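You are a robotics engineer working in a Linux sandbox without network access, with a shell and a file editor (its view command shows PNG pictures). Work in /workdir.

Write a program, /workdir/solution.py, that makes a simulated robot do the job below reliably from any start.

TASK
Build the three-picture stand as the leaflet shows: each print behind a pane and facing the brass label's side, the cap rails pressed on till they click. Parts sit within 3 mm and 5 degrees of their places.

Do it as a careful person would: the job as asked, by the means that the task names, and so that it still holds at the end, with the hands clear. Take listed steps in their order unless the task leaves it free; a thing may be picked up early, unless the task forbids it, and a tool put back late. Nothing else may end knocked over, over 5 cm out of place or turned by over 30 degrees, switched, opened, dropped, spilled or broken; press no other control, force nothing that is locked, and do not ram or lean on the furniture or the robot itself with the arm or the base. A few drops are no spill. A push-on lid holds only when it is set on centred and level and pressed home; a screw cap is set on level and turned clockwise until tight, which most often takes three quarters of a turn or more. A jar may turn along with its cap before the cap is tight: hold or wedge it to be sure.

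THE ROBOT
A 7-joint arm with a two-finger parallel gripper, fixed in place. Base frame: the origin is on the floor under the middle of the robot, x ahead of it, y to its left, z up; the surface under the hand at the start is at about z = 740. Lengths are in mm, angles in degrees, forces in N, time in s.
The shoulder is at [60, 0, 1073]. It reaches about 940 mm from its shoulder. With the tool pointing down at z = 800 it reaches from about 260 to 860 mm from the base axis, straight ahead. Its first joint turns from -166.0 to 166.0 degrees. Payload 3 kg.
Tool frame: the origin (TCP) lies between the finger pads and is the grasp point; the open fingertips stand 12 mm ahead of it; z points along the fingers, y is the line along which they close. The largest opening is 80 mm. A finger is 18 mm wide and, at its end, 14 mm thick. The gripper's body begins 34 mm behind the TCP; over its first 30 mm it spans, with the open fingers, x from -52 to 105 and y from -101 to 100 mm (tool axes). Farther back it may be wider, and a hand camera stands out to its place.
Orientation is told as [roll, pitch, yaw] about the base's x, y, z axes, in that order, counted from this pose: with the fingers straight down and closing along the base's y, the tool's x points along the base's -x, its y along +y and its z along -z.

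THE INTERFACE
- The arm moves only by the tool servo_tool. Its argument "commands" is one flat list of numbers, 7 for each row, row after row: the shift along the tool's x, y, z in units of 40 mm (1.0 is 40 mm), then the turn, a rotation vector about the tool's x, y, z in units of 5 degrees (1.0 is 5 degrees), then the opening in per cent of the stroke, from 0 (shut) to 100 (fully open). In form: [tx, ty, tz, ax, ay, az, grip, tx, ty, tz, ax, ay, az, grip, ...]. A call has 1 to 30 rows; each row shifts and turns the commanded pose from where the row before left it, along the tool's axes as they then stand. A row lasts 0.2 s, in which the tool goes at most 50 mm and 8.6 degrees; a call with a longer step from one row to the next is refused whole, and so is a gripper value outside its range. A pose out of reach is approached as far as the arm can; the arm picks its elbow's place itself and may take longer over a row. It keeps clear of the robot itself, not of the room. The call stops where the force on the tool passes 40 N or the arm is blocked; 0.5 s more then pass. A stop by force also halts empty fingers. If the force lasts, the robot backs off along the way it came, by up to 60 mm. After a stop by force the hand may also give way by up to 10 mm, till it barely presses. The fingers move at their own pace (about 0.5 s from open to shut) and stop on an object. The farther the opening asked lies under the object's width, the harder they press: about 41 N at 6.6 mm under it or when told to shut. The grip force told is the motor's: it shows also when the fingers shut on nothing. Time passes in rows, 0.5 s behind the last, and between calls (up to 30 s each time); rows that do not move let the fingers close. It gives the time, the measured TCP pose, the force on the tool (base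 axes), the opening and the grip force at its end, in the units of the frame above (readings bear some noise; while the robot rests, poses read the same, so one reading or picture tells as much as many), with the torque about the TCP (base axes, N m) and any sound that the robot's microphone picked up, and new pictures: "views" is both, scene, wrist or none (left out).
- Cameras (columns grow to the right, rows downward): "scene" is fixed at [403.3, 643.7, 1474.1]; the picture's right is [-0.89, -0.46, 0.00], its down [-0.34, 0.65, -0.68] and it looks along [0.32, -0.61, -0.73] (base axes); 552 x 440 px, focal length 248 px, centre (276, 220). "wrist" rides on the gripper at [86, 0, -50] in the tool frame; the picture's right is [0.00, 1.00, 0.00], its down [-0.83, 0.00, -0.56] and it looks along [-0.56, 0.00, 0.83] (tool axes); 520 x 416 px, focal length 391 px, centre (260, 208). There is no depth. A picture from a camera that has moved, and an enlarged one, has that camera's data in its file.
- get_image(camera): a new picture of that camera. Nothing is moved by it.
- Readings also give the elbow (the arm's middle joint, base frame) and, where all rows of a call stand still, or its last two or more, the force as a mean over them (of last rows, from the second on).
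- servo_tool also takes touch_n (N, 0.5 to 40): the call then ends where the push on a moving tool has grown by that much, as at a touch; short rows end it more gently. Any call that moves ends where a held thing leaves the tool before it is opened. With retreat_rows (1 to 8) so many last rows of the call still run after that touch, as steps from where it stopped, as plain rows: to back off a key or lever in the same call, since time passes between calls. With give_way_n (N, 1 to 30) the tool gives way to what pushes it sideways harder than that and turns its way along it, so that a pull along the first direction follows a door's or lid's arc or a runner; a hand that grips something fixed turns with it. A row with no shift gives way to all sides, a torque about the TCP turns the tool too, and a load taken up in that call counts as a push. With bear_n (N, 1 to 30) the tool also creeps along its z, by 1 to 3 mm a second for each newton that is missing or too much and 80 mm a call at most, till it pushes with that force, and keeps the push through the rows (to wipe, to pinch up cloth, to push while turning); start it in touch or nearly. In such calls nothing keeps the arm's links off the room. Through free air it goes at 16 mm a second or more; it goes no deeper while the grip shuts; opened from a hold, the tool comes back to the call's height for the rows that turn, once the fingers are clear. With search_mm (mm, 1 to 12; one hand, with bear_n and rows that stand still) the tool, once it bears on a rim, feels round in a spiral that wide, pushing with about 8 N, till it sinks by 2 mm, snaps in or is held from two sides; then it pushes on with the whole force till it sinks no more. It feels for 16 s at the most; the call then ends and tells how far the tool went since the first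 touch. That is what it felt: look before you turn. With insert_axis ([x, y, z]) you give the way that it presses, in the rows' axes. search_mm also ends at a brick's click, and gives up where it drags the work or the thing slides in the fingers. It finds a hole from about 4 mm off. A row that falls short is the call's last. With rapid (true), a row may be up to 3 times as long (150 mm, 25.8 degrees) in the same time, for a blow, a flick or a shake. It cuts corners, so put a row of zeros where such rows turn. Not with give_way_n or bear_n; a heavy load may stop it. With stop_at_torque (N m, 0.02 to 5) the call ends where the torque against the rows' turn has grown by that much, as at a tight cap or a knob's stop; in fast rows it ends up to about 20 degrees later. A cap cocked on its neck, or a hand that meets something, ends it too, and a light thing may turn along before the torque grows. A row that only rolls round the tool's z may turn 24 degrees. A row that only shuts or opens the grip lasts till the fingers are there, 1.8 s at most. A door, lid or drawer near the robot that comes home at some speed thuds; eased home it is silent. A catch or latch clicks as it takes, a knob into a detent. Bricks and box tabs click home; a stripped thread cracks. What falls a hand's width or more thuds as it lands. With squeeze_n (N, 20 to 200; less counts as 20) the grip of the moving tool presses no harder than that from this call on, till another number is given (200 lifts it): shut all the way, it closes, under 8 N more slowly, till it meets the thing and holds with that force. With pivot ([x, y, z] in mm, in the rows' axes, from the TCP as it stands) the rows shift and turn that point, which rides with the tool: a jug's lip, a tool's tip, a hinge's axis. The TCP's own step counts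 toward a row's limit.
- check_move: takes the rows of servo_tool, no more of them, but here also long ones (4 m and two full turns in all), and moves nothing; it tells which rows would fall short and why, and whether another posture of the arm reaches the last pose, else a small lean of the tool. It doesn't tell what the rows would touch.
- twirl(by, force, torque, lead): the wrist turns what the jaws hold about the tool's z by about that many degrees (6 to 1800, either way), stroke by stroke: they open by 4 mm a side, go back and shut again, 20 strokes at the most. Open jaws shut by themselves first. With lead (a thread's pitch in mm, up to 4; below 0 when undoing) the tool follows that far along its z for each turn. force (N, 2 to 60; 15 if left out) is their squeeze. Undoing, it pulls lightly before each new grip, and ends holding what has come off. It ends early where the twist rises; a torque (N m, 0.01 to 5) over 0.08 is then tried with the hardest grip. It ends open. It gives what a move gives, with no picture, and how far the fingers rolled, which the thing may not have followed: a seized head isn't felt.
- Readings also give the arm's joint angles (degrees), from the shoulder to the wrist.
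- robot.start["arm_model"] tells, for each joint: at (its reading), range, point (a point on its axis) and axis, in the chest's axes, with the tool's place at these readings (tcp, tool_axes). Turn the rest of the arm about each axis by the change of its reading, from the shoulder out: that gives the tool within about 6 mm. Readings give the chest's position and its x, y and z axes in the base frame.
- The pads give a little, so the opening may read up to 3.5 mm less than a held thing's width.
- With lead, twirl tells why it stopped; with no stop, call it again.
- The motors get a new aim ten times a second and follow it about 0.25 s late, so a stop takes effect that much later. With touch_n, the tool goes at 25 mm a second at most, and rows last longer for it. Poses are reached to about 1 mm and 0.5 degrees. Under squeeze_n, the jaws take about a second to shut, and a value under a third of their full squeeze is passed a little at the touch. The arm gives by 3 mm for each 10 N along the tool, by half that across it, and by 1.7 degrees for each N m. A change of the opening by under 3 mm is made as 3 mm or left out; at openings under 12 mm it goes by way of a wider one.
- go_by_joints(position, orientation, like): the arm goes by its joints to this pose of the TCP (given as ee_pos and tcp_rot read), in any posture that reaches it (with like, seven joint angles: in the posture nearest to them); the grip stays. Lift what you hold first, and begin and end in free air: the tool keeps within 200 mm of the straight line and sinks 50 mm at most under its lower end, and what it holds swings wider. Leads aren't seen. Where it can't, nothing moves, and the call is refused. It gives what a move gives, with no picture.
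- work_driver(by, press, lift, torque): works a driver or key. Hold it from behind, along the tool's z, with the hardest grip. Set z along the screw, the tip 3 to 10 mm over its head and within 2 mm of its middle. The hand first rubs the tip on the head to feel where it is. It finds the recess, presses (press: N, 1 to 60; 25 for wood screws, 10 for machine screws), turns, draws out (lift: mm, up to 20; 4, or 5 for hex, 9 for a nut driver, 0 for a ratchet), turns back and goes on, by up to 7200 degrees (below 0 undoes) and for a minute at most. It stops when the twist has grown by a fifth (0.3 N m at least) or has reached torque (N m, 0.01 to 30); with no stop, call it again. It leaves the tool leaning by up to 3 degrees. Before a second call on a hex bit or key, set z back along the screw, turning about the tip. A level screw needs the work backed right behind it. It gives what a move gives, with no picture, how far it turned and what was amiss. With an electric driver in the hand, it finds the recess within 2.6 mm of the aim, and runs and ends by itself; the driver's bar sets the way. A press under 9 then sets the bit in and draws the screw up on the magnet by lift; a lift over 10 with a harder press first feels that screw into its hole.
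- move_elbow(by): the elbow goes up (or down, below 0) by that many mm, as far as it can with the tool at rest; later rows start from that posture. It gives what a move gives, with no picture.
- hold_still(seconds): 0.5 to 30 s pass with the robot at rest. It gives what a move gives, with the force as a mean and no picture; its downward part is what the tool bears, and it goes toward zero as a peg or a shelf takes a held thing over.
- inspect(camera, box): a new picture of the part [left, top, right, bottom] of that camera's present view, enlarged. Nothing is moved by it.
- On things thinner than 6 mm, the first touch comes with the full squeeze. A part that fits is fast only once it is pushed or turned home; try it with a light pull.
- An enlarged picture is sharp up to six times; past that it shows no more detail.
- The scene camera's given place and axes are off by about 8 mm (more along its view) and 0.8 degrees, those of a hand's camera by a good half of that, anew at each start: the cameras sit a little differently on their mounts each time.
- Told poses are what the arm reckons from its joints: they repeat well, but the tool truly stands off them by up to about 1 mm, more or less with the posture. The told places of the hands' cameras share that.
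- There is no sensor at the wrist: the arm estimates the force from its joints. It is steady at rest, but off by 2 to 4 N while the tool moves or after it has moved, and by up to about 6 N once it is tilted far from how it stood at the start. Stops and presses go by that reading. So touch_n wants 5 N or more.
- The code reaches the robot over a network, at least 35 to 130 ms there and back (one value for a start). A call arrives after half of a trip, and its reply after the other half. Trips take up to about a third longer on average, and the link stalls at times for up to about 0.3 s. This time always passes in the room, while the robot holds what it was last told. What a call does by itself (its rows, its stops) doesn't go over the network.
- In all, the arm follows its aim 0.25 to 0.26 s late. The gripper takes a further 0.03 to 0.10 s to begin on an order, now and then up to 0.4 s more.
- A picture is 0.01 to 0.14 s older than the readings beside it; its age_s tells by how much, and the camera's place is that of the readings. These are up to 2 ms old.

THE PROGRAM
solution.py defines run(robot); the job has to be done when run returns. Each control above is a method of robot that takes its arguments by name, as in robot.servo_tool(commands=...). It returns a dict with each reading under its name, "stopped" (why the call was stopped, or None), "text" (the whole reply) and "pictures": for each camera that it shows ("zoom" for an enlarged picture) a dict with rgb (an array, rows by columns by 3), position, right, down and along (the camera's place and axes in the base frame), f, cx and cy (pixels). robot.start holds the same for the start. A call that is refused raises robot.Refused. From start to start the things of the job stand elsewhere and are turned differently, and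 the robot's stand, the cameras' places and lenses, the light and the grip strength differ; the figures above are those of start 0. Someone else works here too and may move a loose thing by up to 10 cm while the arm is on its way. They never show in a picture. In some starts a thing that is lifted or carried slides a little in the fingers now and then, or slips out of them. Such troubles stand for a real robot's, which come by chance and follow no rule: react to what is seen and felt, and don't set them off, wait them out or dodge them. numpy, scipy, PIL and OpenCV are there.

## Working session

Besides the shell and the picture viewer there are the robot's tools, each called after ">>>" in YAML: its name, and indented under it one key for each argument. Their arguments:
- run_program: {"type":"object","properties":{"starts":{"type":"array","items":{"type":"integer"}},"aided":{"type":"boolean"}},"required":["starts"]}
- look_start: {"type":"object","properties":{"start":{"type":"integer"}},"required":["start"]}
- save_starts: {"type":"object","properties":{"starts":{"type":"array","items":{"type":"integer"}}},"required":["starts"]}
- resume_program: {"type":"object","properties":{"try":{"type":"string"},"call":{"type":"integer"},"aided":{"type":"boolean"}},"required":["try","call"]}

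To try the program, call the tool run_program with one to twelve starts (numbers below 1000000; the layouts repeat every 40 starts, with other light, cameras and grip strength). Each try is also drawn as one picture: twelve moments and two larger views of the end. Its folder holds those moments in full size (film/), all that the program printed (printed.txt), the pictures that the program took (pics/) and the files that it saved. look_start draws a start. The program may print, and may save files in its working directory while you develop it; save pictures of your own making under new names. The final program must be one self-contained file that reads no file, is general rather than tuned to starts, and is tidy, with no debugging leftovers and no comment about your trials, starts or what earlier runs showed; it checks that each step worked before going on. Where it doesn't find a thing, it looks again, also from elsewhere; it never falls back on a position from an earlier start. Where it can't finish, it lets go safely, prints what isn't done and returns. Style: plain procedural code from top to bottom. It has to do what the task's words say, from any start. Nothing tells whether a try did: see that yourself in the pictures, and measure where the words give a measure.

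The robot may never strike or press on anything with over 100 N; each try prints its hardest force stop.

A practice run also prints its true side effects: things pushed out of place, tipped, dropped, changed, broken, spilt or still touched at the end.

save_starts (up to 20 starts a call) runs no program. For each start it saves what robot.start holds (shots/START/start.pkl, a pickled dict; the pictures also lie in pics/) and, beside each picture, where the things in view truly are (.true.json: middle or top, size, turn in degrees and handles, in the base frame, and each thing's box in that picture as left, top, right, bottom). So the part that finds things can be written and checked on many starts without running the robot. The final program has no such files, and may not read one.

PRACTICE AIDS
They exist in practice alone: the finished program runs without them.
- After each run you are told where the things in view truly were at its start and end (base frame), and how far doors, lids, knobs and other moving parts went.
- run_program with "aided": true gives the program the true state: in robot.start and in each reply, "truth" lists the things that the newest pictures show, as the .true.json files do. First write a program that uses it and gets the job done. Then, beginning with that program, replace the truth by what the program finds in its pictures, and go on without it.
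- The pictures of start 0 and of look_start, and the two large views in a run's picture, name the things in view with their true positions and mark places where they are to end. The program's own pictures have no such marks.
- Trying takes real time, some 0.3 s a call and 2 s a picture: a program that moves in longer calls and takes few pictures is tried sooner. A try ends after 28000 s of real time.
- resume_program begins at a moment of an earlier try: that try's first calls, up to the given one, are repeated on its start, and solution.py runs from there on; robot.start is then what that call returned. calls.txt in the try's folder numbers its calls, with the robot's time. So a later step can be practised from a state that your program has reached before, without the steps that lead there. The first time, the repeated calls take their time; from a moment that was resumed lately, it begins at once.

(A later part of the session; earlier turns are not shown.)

View /tmp/m1.png

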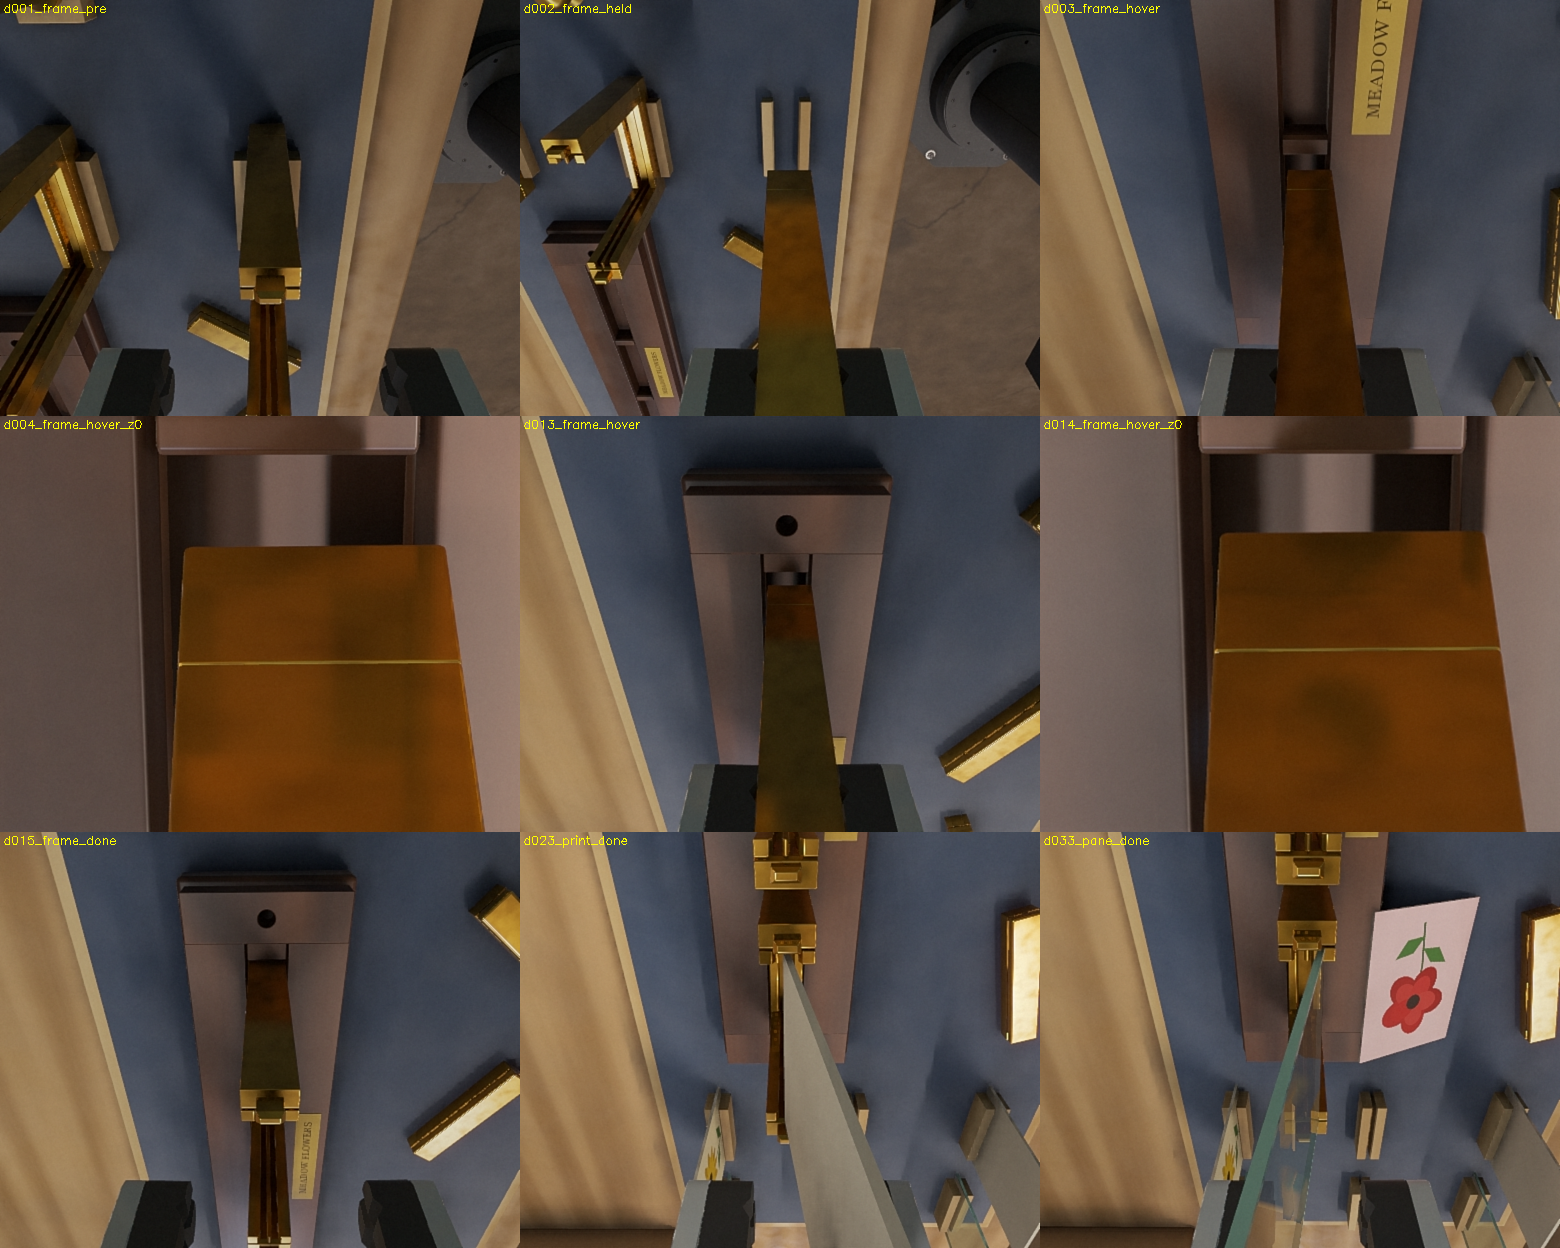

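```bash
cd /workdir && ls dev runs && cat dev/core.py
```

```text
dev:
base.py
board.py
core.py
e1.py
e2.py
mont.py
off.py
planview.py
show.py
truth.py
vis.py

runs:
002_start1
004_start0
005_start0
006_start0
007_start0
007_start1
007_start13
007_start17
007_start24
007_start3
007_start31
007_start6
008_start17
009_start17
010_start17
011_start0
import pickle
from types import SimpleNamespace
import cv2
import numpy as np
from scipy import ndimage as ndi
from scipy.optimize import least_squares
from scipy.spatial.transform import Rotation
np.set_printoptions(suppress=True, linewidth=200, precision=2)
inv = np.linalg.inv
st = SimpleNamespace()
def log(*a): print(f"[{st.reply['t']:.0f}]", *a, file=st.logf, flush=True)
def dump(tag, pic, **kw):
    st.nd += 1
    pickle.dump(dict(pic=pic, mount=st.mount, board=st.board, tool=tool(), **kw), open(f'd{st.nd:03d}_{tag}.pkl', 'wb'))
def pose(x=0.0, y=0.0, z=0.0, rx=0.0, ry=0.0, rz=0.0):
    T = np.eye(4)
    T[:3, :3] = Rotation.from_euler('xyz', [rx, ry, rz], degrees=True).as_matrix()
    T[:3, 3] = x, y, z
    return T
def numbers(T): return np.r_[T[:3, 3], Rotation.from_matrix(T[:3, :3]).as_euler('xyz', degrees=True)]
def at(T, P): return np.asarray(P, float) @ T[:3, :3].T + T[:3, 3]
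DOWN = pose(rx=180)
def hand(u, v, z, turn=0.0, lean=0.0): return pose(u, v, z, 0, lean, turn) @ DOWN
def tool():
    return inv(st.board) @ pose(*st.reply['ee_pos'], *st.reply['tcp_rot']) @ pose(ry=180)
def begin(robot):
    st.robot, st.reply, st.grip = robot, robot.start, 100.0
    st.board, st.mount = np.eye(4), np.eye(4); st.logf = open('log.txt', 'w'); st.nd = 0; st.sounds = []
def send(rows, **kw):
    for i in range(0, len(rows), 30):
        st.reply = st.robot.servo_tool(commands=[float(x) for r in rows[i:i+30] for x in r], views='none', **kw)
        extra = [l for l in st.reply['text'].split('\n') if not l.startswith(('t:','ee_pos','tcp_rot','wrist_force','moment','gripper_w','finger_f','joint','elbow','chest'))]
        if extra: log('   !!', extra)
        if st.reply['stopped']: break
    return st.reply['stopped']
def rows_between(A, B, step=40.0, turn=8.0):
    D = inv(A) @ B
    rv = Rotation.from_matrix(D[:3, :3]).as_rotvec(degrees=True)
    n = int(max(1, np.ceil(np.linalg.norm(D[:3, 3])/step), np.ceil(np.linalg.norm(rv)/turn)))
    return [[*Rotation.from_rotvec(-rv*i/n, degrees=True).apply(D[:3, 3])/n/40, *rv/n/5, st.grip] for i in range(n)]
def go(*goals, step=40.0, turn=8.0, **kw):
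    rows, A = [], tool()
    for B in goals:
        rows += rows_between(A, B, step, turn); A = B
    return send(rows, **kw)
def grip(mm, **kw):
    st.grip = float(np.clip(mm/0.8, 0, 100))
    send([[0]*6 + [st.grip]]*2, **kw)
    return st.reply['gripper_width']
def camera(pic):
    M = np.array([pic['right'], pic['down'], pic['along']]).T
    T = np.eye(4); T[:3, :3] = Rotation.from_matrix(M).as_matrix(); T[:3, 3] = pic['position']
    return T
def placed(pic, mount=None):
    pic['C'] = inv(st.board) @ camera(pic) @ (st.mount if mount is None else mount)
    return pic
def look(): return placed(st.robot.get_image(camera='wrist')['pictures']['wrist'])
def pix(pic, P):
    d = at(inv(pic['C']), P)
    return d[..., :2]/np.maximum(d[..., 2:], 1e-3)*pic['f'] + [pic['cx']-0.5, pic['cy']-0.5]
def ray(pic, q):
    q = (np.asarray(q, float) - [pic['cx']-0.5, pic['cy']-0.5])/pic['f']
    return np.concatenate([q, np.ones(q.shape[:-1]+(1,))], -1) @ pic['C'][:3, :3].T
def on_level(pic, q, z):
    d = ray(pic, q); c = pic['C'][:3, 3]
    return c + d*((z - c[2])/d[..., 2:])
def enlarge(pic, points, margin=6):
    q = pix(pic, points); h, w = pic['rgb'].shape[:2]
    lo, hi = q.min(0) - margin, q.max(0) + margin
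    size = np.array([w, h])*np.clip(((hi-lo)/[w, h]).max(), 1/6, 1)
    lo = np.clip((lo+hi-size)/2, 0, [w, h]-size)
    return placed(st.robot.inspect(camera='wrist', box=[int(round(x)) for x in (*lo, *(lo+size))])['pictures']['zoom'])
def logs(pic): return np.log(np.asarray(pic['rgb'], np.float32) + 8.0)
def sample(img, q):
    q = np.asarray(q, np.float32)
    return cv2.remap(img, q[..., 0], q[..., 1], cv2.INTER_LINEAR, borderMode=cv2.BORDER_CONSTANT, borderValue=[np.nan]*4)
def plan(pic, F, T, us, vs):
    U, V = np.meshgrid(us, vs)
    return sample(F, pix(pic, at(T, np.stack([U, V, 0*U], -1))))
def peak(S): return np.unravel_index(np.argmax(S), S.shape)
def trace(F, a, b, toward, reach):
    d = b - a; length = np.linalg.norm(d); n = np.array([-d[1], d[0]])/length
    if (toward - a) @ n < 0: n = -n
    t = np.linspace(0, 1, int(np.clip(length, 6, 60)))
    s = np.arange(-reach-3, reach+3.01, 0.25)
    strip = sample(F, a + t[:, None, None]*d + s[None, :, None]*n)
    ok = np.isfinite(strip).all(1)
    if ok.sum() < 5: return None, 0.0
    t = t[ok]; G = ndi.gaussian_filter1d(strip[ok], 3.0, axis=1, order=1, mode='nearest')*4
    w = (t - t[0])/(t[-1] - t[0]) - 0.5
    tilts = np.arange(-reach, reach+.01, 0.5); rows = np.arange(len(t))[:, None]; cols = np.arange(12, len(s)-12)
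    S = np.array([G[rows, np.clip(np.rint(cols + 4*k*w[:, None]).astype(int), 0, len(s)-1)].mean(0) for k in tilts])
    i, j = peak(S)
    idx = np.clip(np.rint(cols[j] + 4*tilts[i]*w)[:, None].astype(int) + np.arange(-6, 7), 0, len(s)-1)
    g = G[rows, idx]; g = np.maximum(g - 0.5*g.max(1, keepdims=True), 0) + 1e-9
    off = (g*s[idx]).sum(1)/g.sum(1); k = wt = np.minimum(g.max(1), np.median(g.max(1)))
    for _ in range(4):
        c = np.polyfit(w, off, 1, w=k); k = wt/(1 + ((off - np.polyval(c, w))/0.4)**2)
    tt = t[0] + (t[-1]-t[0])*np.array([0.15, 0.85])
    return a + tt[:, None]*d + np.polyval(c, [-0.35, 0.35])[:, None]*n, float(S[i, j])
def line_miss(pic, A, B, q):
    c = pic['C'][:3, 3]; n = np.cross(A - c, B - c)
    return ray(pic, q) @ n/np.linalg.norm(n)*(((A + B)/2 - c) @ pic['C'][:3, 2])
def find_board(pic):
    pic['C'] = camera(pic)
    L = logs(pic); blue = np.clip(L[..., 2] - L[..., 0], -0.4, 0.15)
    g = np.arange(-1300, 1300, 5.0)
    def score(yaw):
        im = np.nan_to_num(plan(pic, blue, pose(z=749, rz=yaw), g, g), nan=-0.15)
        long, short = cv2.blur(im, (165, 5)), cv2.blur(im, (5, 59))
        sides = [np.roll(long, 28*k, 0) - np.roll(long, 34*k, 0) for k in (-1, 1)]
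        sides += [np.roll(short, 81*k, 1) - np.roll(short, 87*k, 1) for k in (-1, 1)]
        S = (np.mean(sides, 0) + np.min(sides, 0))/2 + 0.3*np.minimum(cv2.blur(im, (165, 59)), 0)
        i, j = peak(S)
        return float(S[i, j]), yaw, g[j], g[i]
    _, yaw, _, _ = max(score(y) for y in range(0, 180, 3))
    s, yaw, u, v = max(score(y) for y in yaw + np.arange(-2, 2.1, 0.5))
    return pose(rz=yaw) @ pose(u, v, 749, rz=0 if v > 0 else 180) @ pose(y=55), s
def brassy(pic):
    L = logs(pic); return L[..., 1] - 0.7*L[..., 2]
def find_label(pic, reach):
    F = brassy(pic); us = np.arange(-52.0-reach, 53+reach); vs = np.arange(-15.0-reach, 16+reach); best = []
    for yaw in range(-4, 5):
        T = pose(0, -27, 31, rz=yaw); im = plan(pic, F, T, us, vs); im = np.nan_to_num(im, nan=np.nanmedian(im))
        a, b = cv2.blur(im, (89, 15))*89*15, cv2.blur(im, (101, 27))*101*27
        S = (a/(89*15) - (b - a)/(101*27 - 89*15))[15:-15, 52:-52]
        i, j = peak(S); best.append((float(S[i, j]), yaw, us[52+j], vs[15+i]))
    s, yaw, u, v = max(best)
    return pose(0, -27, 0, rz=yaw) @ pose(u, v+27), s
LABEL = np.array([[[-43, -35.3, 31], [43, -35.3, 31]], [[-43, -18.7, 31], [43, -18.7, 31]],
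                  [[-45.3, -34, 31], [-45.3, -20, 31]], [[45.3, -34, 31], [45.3, -20, 31]]])
def find_hole(pic, T):
    g = np.arange(-12, 12.01, 0.25); im = plan(pic, logs(pic).mean(2), T, g, g)
    if not np.isfinite(im).all(): return None
    r = np.hypot(*np.meshgrid(g[20:-20], g[20:-20])); out, mid = (r > 5) & (r < 6.5), (r > 2.5) & (r < 4)
    S = cv2.filter2D(im, -1, np.float32(out/out.sum() - mid/mid.sum()))[28:-28, 28:-28]
    if S.max() < 0.4: return None
    i, j = ndi.center_of_mass(np.maximum(S - 0.9*S.max(), 0))
    return pix(pic, at(T, [j/4 - 5, i/4 - 5, 0]))
def plinth_marks(pic, T, reach):
    F = brassy(pic); lines, holes = [], []
    for E in LABEL:
        q, s = trace(F, *pix(pic, at(T, E)), pix(pic, at(T, [0, -27, 31])), reach)
        if s > 0.05: lines.append((E, q))
    for u in (-170, 170):
        q = find_hole(pic, T @ pose(u, 0, 30))
        if q is not None: holes.append((u, q))
    return lines, holes
def plinth_misses(pic, T, marks):
    return [line_miss(pic, *at(T, E), q) for E, q in marks[0]] + [(on_level(pic, q, T[2, 3]+30) - at(T, [u, 0, 30]))[:2] for u, q in marks[1]]
def viewing(u, v, z, dist, turn=0.0, lean=0.0):
    return hand(u, v, z, turn, lean) @ pose(-86 + 0.56*dist, 0, 50 - 0.83*dist)
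def calibrate():
    st.board, s = find_board(st.robot.start['pictures']['scene'])
    go(viewing(0, 0, 31, 380, -90)); pics = [look()]
    T, s = find_label(pics[0], 60); st.board = st.board @ T; log('label', s, numbers(T))
    for u, v, dist, turn, lean in ((0, -15, 230, -150, 0), (0, -15, 230, -90, -15), (0, -15, 230, 35, 0), (90, -10, 230, 0, 0), (0, -15, 300, 0, 0), (-90, -10, 230, 0, 0), (0, -15, 230, 0, -25)):
        go(viewing(u, v, 31, dist, turn, lean)); pics.append(look())
    told = [inv(st.board) @ camera(p) for p in pics]
    marks = [plinth_marks(placed(p), find_label(p, 25)[0], 4) for p in pics]
    def misses(x):
        T = pose(*x[6:9], rz=x[9]); out = [x[:3]/30, x[3:6]/3]
        for p, C, m in zip(pics, told, marks):
            p['C'] = C @ pose(*x[:6]); out += plinth_misses(p, T, m)
        return np.concatenate(out)
    x = least_squares(misses, np.zeros(10), loss='soft_l1', f_scale=0.3).x; misses(x)
    marks = [plinth_marks(p, pose(*x[6:9], rz=x[9]), 2.5) for p in pics]
    r = least_squares(misses, x, loss='soft_l1', f_scale=0.3); x = r.x
    st.mount = pose(*x[:6]); st.board = st.board @ pose(*x[6:9], rz=x[9])
    log('cal', x, 'rms', r.fun.std().round(2), [(len(a), len(b)) for a, b in marks], numbers(st.board))
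def state(tag): log(tag, numbers(tool() @ DOWN), 'F', inv(st.board)[:3,:3] @ st.reply['wrist_force'], 'M', inv(st.board)[:3,:3] @ st.reply['moment'], 'w', st.reply['gripper_width'], st.reply['finger_force'])
def settle(G, tip=(0, 0, 0), tol=0.3):
    for i in range(8):
        T = tool(); D = numbers(inv(T) @ G); e = at(G, tip) - at(T, tip)
        if abs(D[3:]).max() > 0.6: go(G)
        elif abs(e[:2]).max() > tol or abs(e[2]) > 1: go(pose(*(e*0.8)) @ T)
        else: break
```

```bash
cd /workdir && cat dev/e2.py dev/off.py dev/show.py dev/truth.py dev/mont.py; ls runs/011_start0; cat shots/0/pics/*scene*.true.json | head -c 5000
```

```text
def shots(tag, *pts):
    p = look(); dump(tag, p)
    for i, P in enumerate(pts): dump(f'{tag}_z{i}', enlarge(p, np.array(P, float)))
def run(robot):
    begin(robot); calibrate()
    for k, (v, u) in enumerate(((-165, -102), (-55, 0), (55, 102))):
        grip(50)
        go(hand(*tool()[:2,3], 190), hand(265+40, v, 190)); G = hand(265+40, v, 150); go(G); settle(G); shots('frame_pre')
        G = hand(265+40, v, 100); go(G, step=25); settle(G); state('at frame')
        grip(0); state('gripped')
        go(hand(305, v, 120), step=10); go(hand(305, v, 240)); state('lifted'); shots('frame_held')
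        go(hand(u+40, 0, 240)); G = hand(u+40, 0, 138); go(G); settle(G, (-40, 0, 100)); state('hover')
        shots('frame_hover', [[u+46, -14, 30], [u+46, 14, 70]])
        go(hand(u+40, 0, 105), step=3, touch_n=7); state('down')
        grip(40); state('open'); go(hand(u+40, 0, 170)); shots('frame_done')
    for name, v, u, dv in (('print', -55, -102, 2.4), ('pane', -55, -102, -2.4)):
        u0 = -265 if name == 'print' else -375
        grip(30)
        go(hand(*tool()[:2,3], 190), hand(u0, v, 190)); G = hand(u0, v, 140); go(G); settle(G); shots(name+'_pre')
        G = hand(u0, v, 99); go(G, step=25); settle(G); state('at '+name)
        grip(0); state('gripped')
        go(hand(u0, v, 125), step=10); go(hand(u0, v, 260)); state('lifted'); shots(name+'_held', [[u0+37, v-5, 155], [u0+37, v+5, 260]], [[u0+37, v-5, 160], [u0+37, v+5, 165]])
        go(hand(u, dv, 260)); G = hand(u, dv, 128+99); go(G); settle(G, (0, 0, 100)); state('hover')
        shots(name+'_hover', [[u+46, -12, 120], [u+33, 12, 140]], [[u+46, -12, 100], [u+33, 12, 230]])
        go(hand(u, dv, 210), step=2, touch_n=6); state('entered')
        go(hand(u, dv, 147), step=5, touch_n=6); state('down')
        grip(20); state('open'); go(hand(u, 0, 200)); shots(name+'_done', [[u+46, -12, 120], [u+33, 12, 135]], [[u+46, -12, 120], [u-46, 12, 135]])
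import glob, sys
exec(open('/workdir/dev/core.py').read())
exec(open('/workdir/dev/show.py').read().split("if __name__")[0])
def ld(f):
    g=sorted(glob.glob(f)); assert g, f
    return pickle.load(open(g[0],'rb'))
def gridview(p,T,ur,vr,ppm,ppv=None,tick=2,vt=None,gain=1.3):
    ppv=ppv or ppm; vt=vt or tick
    us=np.arange(ur[0],ur[1],1/ppm); vs=np.arange(vr[1],vr[0],-1/ppv)
    im=np.nan_to_num(plan(p,np.asarray(p['rgb'],np.float32),T,us,vs)); im=np.clip(im*gain,0,255).astype(np.uint8).copy()
    for u in np.arange(np.ceil(ur[0]),ur[1]):
        x=int(round((u-ur[0])*ppm)); cv2.line(im,(x,0),(x,12 if u%tick==0 else 6),(255,255,255),1)
        if u%tick==0: cv2.putText(im,f'{u:.0f}',(x-8,24),0,.35,(0,255,255),1)
    for v in np.arange(np.ceil(vr[0]),vr[1]):
        y=int(round((vr[1]-v)*ppv))
        if v%vt==0: cv2.line(im,(0,y),(12,y),(255,255,255),1); cv2.putText(im,f'{v:.0f}',(14,y+4),0,.35,(0,255,255),1)
    return im
import sys, pickle, cv2, numpy as np
def save(ims,out,cols=3):
    h=max(i.shape[0] for i in ims); w=max(i.shape[1] for i in ims); M=np.zeros((h*((len(ims)+cols-1)//cols),w*cols,3),np.uint8)
    for k,i in enumerate(ims): M[k//cols*h:][:i.shape[0],k%cols*w:][:,:i.shape[1]]=i
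    cv2.imwrite(out,M[...,::-1])
if __name__=='__main__':
    ims=[]; sc=float(sys.argv[3])
    for f in sys.argv[4:]:
        i=np.array(pickle.load(open(f,'rb'))['pic']['rgb'],np.uint8)
        i=cv2.resize(i,None,fx=sc,fy=sc,interpolation=cv2.INTER_AREA if sc<1 else cv2.INTER_CUBIC)
        cv2.putText(i,f.split('start')[-1][:-4],(3,12),0,.4,(255,255,0),1); ims.append(i)
    save(ims,sys.argv[1],int(sys.argv[2]))
import json, numpy as np
def board_truth(s):
    T=json.load(open(f'/workdir/shots/{s%40}/pics/000_scene.true.json'))['things']
    b=[t for t in T if 'frame' in t['name']]
    c=np.mean([t['centre'] for t in b],0); yaw=b[0]['yaw']
    a=np.radians(yaw); c[:2]-=265*np.array([np.cos(a),np.sin(a)]); c[2]=749
    return c,yaw
import sys, glob
from PIL import Image, ImageDraw
def mont(files, out, cols=3, scale=1.0, rot=False):
    ims=[Image.open(f).convert('RGB') for f in files]
    if rot: ims=[i.rotate(180) for i in ims]
    w=int(max(i.width for i in ims)*scale); h=int(max(i.height for i in ims)*scale)
    M=Image.new('RGB',(w*cols,h*((len(ims)+cols-1)//cols)))
    for k,(i,f) in enumerate(zip(ims,files)):
        i=i.resize((int(i.width*scale),int(i.height*scale)),Image.LANCZOS)
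        ImageDraw.Draw(i).text((3,3),f.split('/')[-1] if len(set(x.split('/')[-1] for x in files))==len(files) else f,fill=(255,255,0))
        M.paste(i,(k%cols*w,k//cols*h))
    M.save(out)
if __name__=='__main__':
    a=sys.argv[1:]
    mont(a[4:],a[0],int(a[1]),float(a[2]),a[3]=='1')
calls.txt
d001_frame_pre.pkl
d002_frame_held.pkl
d003_frame_hover.pkl
d004_frame_hover_z0.pkl
d005_frame_done.pkl
d006_frame_pre.pkl
d007_frame_held.pkl
d008_frame_hover.pkl
d009_frame_hover_z0.pkl
d010_frame_done.pkl
d011_frame_pre.pkl
d012_frame_held.pkl
d013_frame_hover.pkl
d014_frame_hover_z0.pkl
d015_frame_done.pkl
d016_print_pre.pkl
d017_print_held.pkl
d018_print_held_z0.pkl
d019_print_held_z1.pkl
d020_print_hover.pkl
d021_print_hover_z0.pkl
d022_print_hover_z1.pkl
d023_print_done.pkl
d024_print_done_z0.pkl
d025_print_done_z1.pkl
d026_pane_pre.pkl
d027_pane_held.pkl
d028_pane_held_z0.pkl
d029_pane_held_z1.pkl
d030_pane_hover.pkl
d031_pane_hover_z0.pkl
d032_pane_hover_z1.pkl
d033_pane_done.pkl
d034_pane_done_z0.pkl
d035_pane_done_z1.pkl
film
film.png
log.txt
pics
printed.txt
solution.py
{"time_s": 0.0, "things": [{"name": "grooved gilt frame", "centre": [737.0, -180.0, 808.0], "size": [92.0, 18.0, 118.0], "yaw": -90.0, "tilt": 0, "foot_top_z": [749.0, 867.0], "box": [289, 158, 303, 191]}, {"name": "red flower print", "centre": [628.0, 350.0, 799.0], "size": [74.0, 2.0, 100.0], "yaw": -90.0, "tilt": 2, "foot_top_z": [749.0, 849.0], "box": [246, 264, 262, 299]}, {"name": "acrylic pane", "centre": [738.0, 460.0, 799.0], "size": [74.0, 2.0, 100.0], "yaw": -90.0, "tilt": 2, "foot_top_z": [749.0, 849.0], "box": [189, 277, 214, 314]}, {"name": "grooved gilt frame", "centre": [627.0, -180.0, 808.0], "size": [92.0, 18.0, 118.0], "yaw": -90.0, "tilt": 0, "foot_top_z": [749.0, 867.0], "box": [312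, 165, 327, 199]}, {"name": "blue flower print", "centre": [518.0, 350.0, 799.0], "size": [74.0, 2.0, 100.0], "yaw": -90.0, "tilt": 2, "foot_top_z": [749.0, 849.0], "box": [282, 279, 294, 316]}, {"name": "acrylic pane", "centre": [628.0, 460.0, 799.0], "size": [74.0, 2.0, 100.0], "yaw": -90.0, "tilt": 2, "foot_top_z": [749.0, 849.0], "box": [223, 294, 244, 333]}, {"name": "grooved gilt frame", "centre": [517.0, -180.0, 808.0], "size": [92.0, 18.0, 118.0], "yaw": -90.0, "tilt": 0, "foot_top_z": [749.0, 867.0], "box": [336, 173, 352, 207]}, {"name": "yellow flower print", "centre": [738.0, 350.0, 799.0], "size": [74.0, 2.0, 100.0], "yaw": -90.0, "tilt": 2, "foot_top_z": [749.0, 849.0], "box": [215, 249, 234, 284]}, {"name": "acrylic pane", "centre": [518.0, 460.0, 799.0], "size": [74.0, 2.0, 100.0], "yaw": -90.0, "tilt": 2, "foot_top_z": [749.0, 849.0], "box": [261, 313, 277, 353]}, {"name": "brass pillar", "centre": [707.0, -290.0, 810.0], "size": [18.0, 18.0, 123.0], "yaw": -90.0, "tilt": 0, "foot_top_z": [749.0, 872.0], "box": [309, 151, 315, 173]}, {"name": "brass pillar", "centre": [607.0, -290.0, 810.0], "size": [18.0, 18.0, 123.0], "yaw": -90.0, "tilt": 0, "foot_top_z": [749.0, 872.0], "box": [329, 157, 336, 179]}, {"name": "cap rail", "centre": [528.0, 216.0, 756.0], "size": [92.0, 18.0, 15.0], "yaw": 107.0, "tilt": 0, "foot_top_z": [749.0, 764.0], "box": [298, 256, 306, 283]}, {"name": "cap rail", "centre": [539.0, 64.0, 756.0], "size": [92.0, 18.0, 15.0], "yaw": 57.0, "tilt": 0, "foot_top_z": [749.0, 764.0], "box": [304, 229, 327, 244]}, {"name": "cap rail", "centre": [532.0, -58.0, 756.0], "size": [92.0, 18.0, 15.0], "yaw": -38.0, "tilt": 0, "foot_top_z": [749.0, 764.0], "box": [321, 207, 337, 226]}, {"name": "mantel job board", "centre": [627.0, 85.0, 754.0], "size":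 [860.0, 330.0, 29.0], "yaw": -90.0, "tilt": 0, "foot_top_z": [740.0, 769.0], "box": [180, 165, 363, 371]}, {"name": "walnut plinth", "centre": [682.0, 85.0, 764.0], "size": [372.0, 88.0, 31.0], "yaw": -90.0, "tilt": 0, "foot_top_z": [749.0, 780.0], "box": [243, 192, 308, 268]}]}
```

```bash
cd /workdir && python3 dev/show.py /tmp/a.png 3 1 runs/011_start0/d00[1-5]*.pkl runs/011_start0/d016*.pkl runs/011_start0/d017*.pkl runs/011_start0/d020*.pkl runs/011_start0/d021*.pkl; cat runs/011_start0/log.txt
```

```text
[4] label 0.31801462173461914 [-19.4   -4.34   0.     0.     0.     1.  ]
[19] cal [-2.33 -0.53  7.65  0.37 -0.78  0.15  7.18 -2.56 -0.8   0.17] rms 0.24 [(4, 2), (4, 1), (4, 0), (4, 1), (4, 1), (4, 1), (3, 1), (4, 0)] [679.82  85.32 748.2    0.     0.   -89.83]
[21]    !! ['mean force: [-1.95, 0.91, 0.35]']
[34] at frame [ 304.84 -164.62   99.6    -0.      0.     -0.07] F [1.6 0.4 0.4] M [-0.02  0.08  0.11] w 50.0 0.0
[35]    !! ['mean force: [0.53, -1.62, 0.49]']
[35] gripped [ 304.84 -164.52   99.6    -0.      0.     -0.07] F [1.6 0.5 0.5] M [-0.01  0.06  0.09] w 17.7 41.1
[38] lifted [ 305.04 -164.62  240.2    -0.      0.     -0.07] F [ 0.1  0.6 -1.5] M [-0.01 -0.01  0.07] w 17.7 40.8
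[48] hover [-62.78   0.07 137.8   -0.1   -0.2    0.33] F [ 0.8 -0.6 -0.6] M [0.06 0.01 0.  ] w 17.7 41.2
[51]    !! ["stopped in row 10: the force on the tool changed by as much as was asked; the commanded pose now lies on the row's line, as far along as the tool got"]
[51] down [-61.97   1.36 115.6    0.1    0.2   -0.17] F [1.  0.6 2.7] M [ 0.04 -0.    0.22] w 17.7 40.4
[52]    !! ['mean force: [1.23, -0.95, 1.69]']
[52] open [-61.48   0.36 115.6    0.1    0.2   -0.17] F [1.  1.5 1.5] M [-0.22  0.08  0.21] w 39.8 0.0
[54]    !! ['mean force: [1.25, -0.24, -1.2]']
[63] at frame [304.76 -55.02  99.9    0.1   -0.3   -0.07] F [-0.1 -1.  -0.3] M [ 0.05 -0.15  0.04] w 49.6 0.1
[64]    !! ['mean force: [-0.82, 0.18, -0.24]']
[64] gripped [304.86 -55.02  99.9    0.1   -0.3   -0.07] F [-0.1 -0.8 -0.1] M [ 0.06 -0.16  0.05] w 17.7 41.3
[67] lifted [304.66 -55.72 239.7   -0.    -0.1    0.43] F [ 0.3  1.5 -0.5] M [-0.11 -0.03 -0.08] w 17.7 41.0
[71] hover [ 40.42   0.36 137.1   -0.2    0.1    0.13] F [ 0.5  0.7 -0.1] M [-0.07 -0.1   0.09] w 17.7 41.2
[73]    !! ["stopped in row 10: the force on the tool changed by as much as was asked; the commanded pose now lies on the row's line, as far along as the tool got"]
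[73] down [ 39.92   0.66 115.7    0.3   -0.4   -0.37] F [1.  1.2 1.9] M [-0.03  0.    0.07] w 17.7 40.5
[74]    !! ['mean force: [1.17, -0.29, 0.88]']
[74] open [ 40.42  -0.14 115.8    0.3   -0.4   -0.37] F [-0.1  1.2  0.8] M [-0.14 -0.1   0.06] w 39.8 0.0
[76]    !! ['mean force: [0.56, -0.06, 0.43]']
[91] at frame [305.69  54.97 100.    -0.    -0.1   -0.17] F [-1.6  0.4 -0.6] M [-0.11 -0.19  0.03] w 49.6 0.0
[92]    !! ['mean force: [-0.03, 0.78, -0.49]']
[92] gripped [305.19  54.98  99.9   -0.    -0.1   -0.07] F [-0.7 -0.1 -0.5] M [-0.05 -0.1   0.07] w 17.7 41.1
[94] lifted [304.88  53.58 239.1    0.1    0.1    0.33] F [-1.1  0.8  0.2] M [-0.18 -0.16  0.04] w 17.7 40.7
[101] hover [142.22  -0.24 137.     0.1    0.1    0.23] F [ 0.3 -0.   0.5] M [0.03 0.09 0.14] w 17.7 41.0
[103]    !! ["stopped in row 9: the force on the tool changed by as much as was asked; the commanded pose now lies on the row's line, as far along as the tool got"]
[103] down [142.42   0.06 116.1    0.5    0.1   -0.17] F [-1.6  1.6  2.2] M [-0.   -0.04  0.06] w 17.7 40.9
[104]    !! ['mean force: [0.53, 0.74, 0.02]']
[104] open [142.42  -0.54 115.3   -0.    -0.2   -0.17] F [-0.7  0.2 -0.3] M [-0.08 -0.04  0.17] w 39.8 0.2
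[107]    !! ['mean force: [1.21, 0.37, 0.12]']
[113] at print [-264.94  -55.04   98.7     0.3    -0.1    -0.27] F [ 0.11  2.2  -0.2 ] M [-0.22 -0.08  0.11] w 29.6 0.0
[114]    !! ['mean force: [2.94, 0.17, 0.89]']
[114] gripped [-264.84  -54.54   98.6     0.2    -0.3    -0.27] F [0.01 3.4  1.2 ] M [ 0.01 -0.12  0.15] w 1.4 41.0
[118] lifted [-264.74  -54.94  259.7    -0.      0.     -0.17] F [ 1.7   0.29 -1.  ] M [-0.09  0.07  0.1 ] w 1.4 41.6
[126] hover [-101.77    2.98  226.8    -0.      0.     -0.17] F [ 1.2  0.7 -0.6] M [-0.12 -0.13  0.05] w 1.4 41.1
[128]    !! ["stopped in row 4: the force on the tool changed by as much as was asked; the commanded pose now lies on the row's line, as far along as the tool got"]
[128] entered [-102.07    3.08  224.8     0.1    -0.2    -0.17] F [ 1.1 -1.   0.9] M [ 0.07 -0.11  0.08] w 1.4 40.8
[129]    !! ["stopped in row 2: the force on the tool changed by as much as was asked; the commanded pose now lies on the row's line, as far along as the tool got"]
[129] down [-101.77    2.98  224.9    -0.1     0.2     0.33] F [ 0.3  1.2 -1.1] M [-0.13 -0.18  0.06] w 1.4 40.7
[130]    !! ['mean force: [0.92, -0.3, -2.11]']
[130] open [-102.57    2.38  224.7    -0.1     0.2     0.33] F [ 0.2  0.8 -2.4] M [-0.06 -0.03  0.09] w 20.1 0.0
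[132]    !! ['mean force: [-0.21, 0.87, 0.11]']
[146] at pane [-375.24  -54.71   99.     -0.1     0.1    -0.17] F [-0.3  0.2 -0.3] M [-0.   -0.1   0.06] w 30.3 0.0
[147]    !! ['mean force: [1.77, 0.76, -0.08]']
[147] gripped [-375.04  -53.91   99.      0.2     0.1    -0.17] F [-0.99  2.7   0.  ] M [ 0.1  -0.23  0.1 ] w 1.4 41.5
[150] lifted [-375.24  -55.01  260.2    -0.1    -0.3     0.33] F [1.9  1.39 1.1 ] M [-0.08  0.17  0.05] w 1.4 41.0
[157] hover [-101.88   -2.12  226.9    -0.     -0.1    -0.17] F [ 2.31  1.89 -0.4 ] M [-0.18  0.08  0.06] w 1.4 41.1
[159]    !! ["stopped in row 5: the force on the tool changed by as much as was asked; the commanded pose now lies on the row's line, as far along as the tool got"]
[159] entered [-102.18   -2.12  225.1    -0.      0.     -0.17] F [1.3 1.3 1.4] M [-0.12  0.02  0.06] w 1.4 40.5
[160]    !! ["stopped in row 2: the force on the tool changed by as much as was asked; the commanded pose now lies on the row's line, as far along as the tool got"]
[160] down [-102.08   -1.62  225.1    -0.      0.     -0.17] F [-0.9  1.4  0. ] M [-0.2  -0.15  0.08] w 1.4 41.0
[161]    !! ['mean force: [1.12, 0.7, -2.5]']
[161] open [-101.69   -2.32  225.1    -0.      0.     -0.17] F [-0.4  1.  -3.3] M [-0.12 -0.14  0.1 ] w 20.1 0.0
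```

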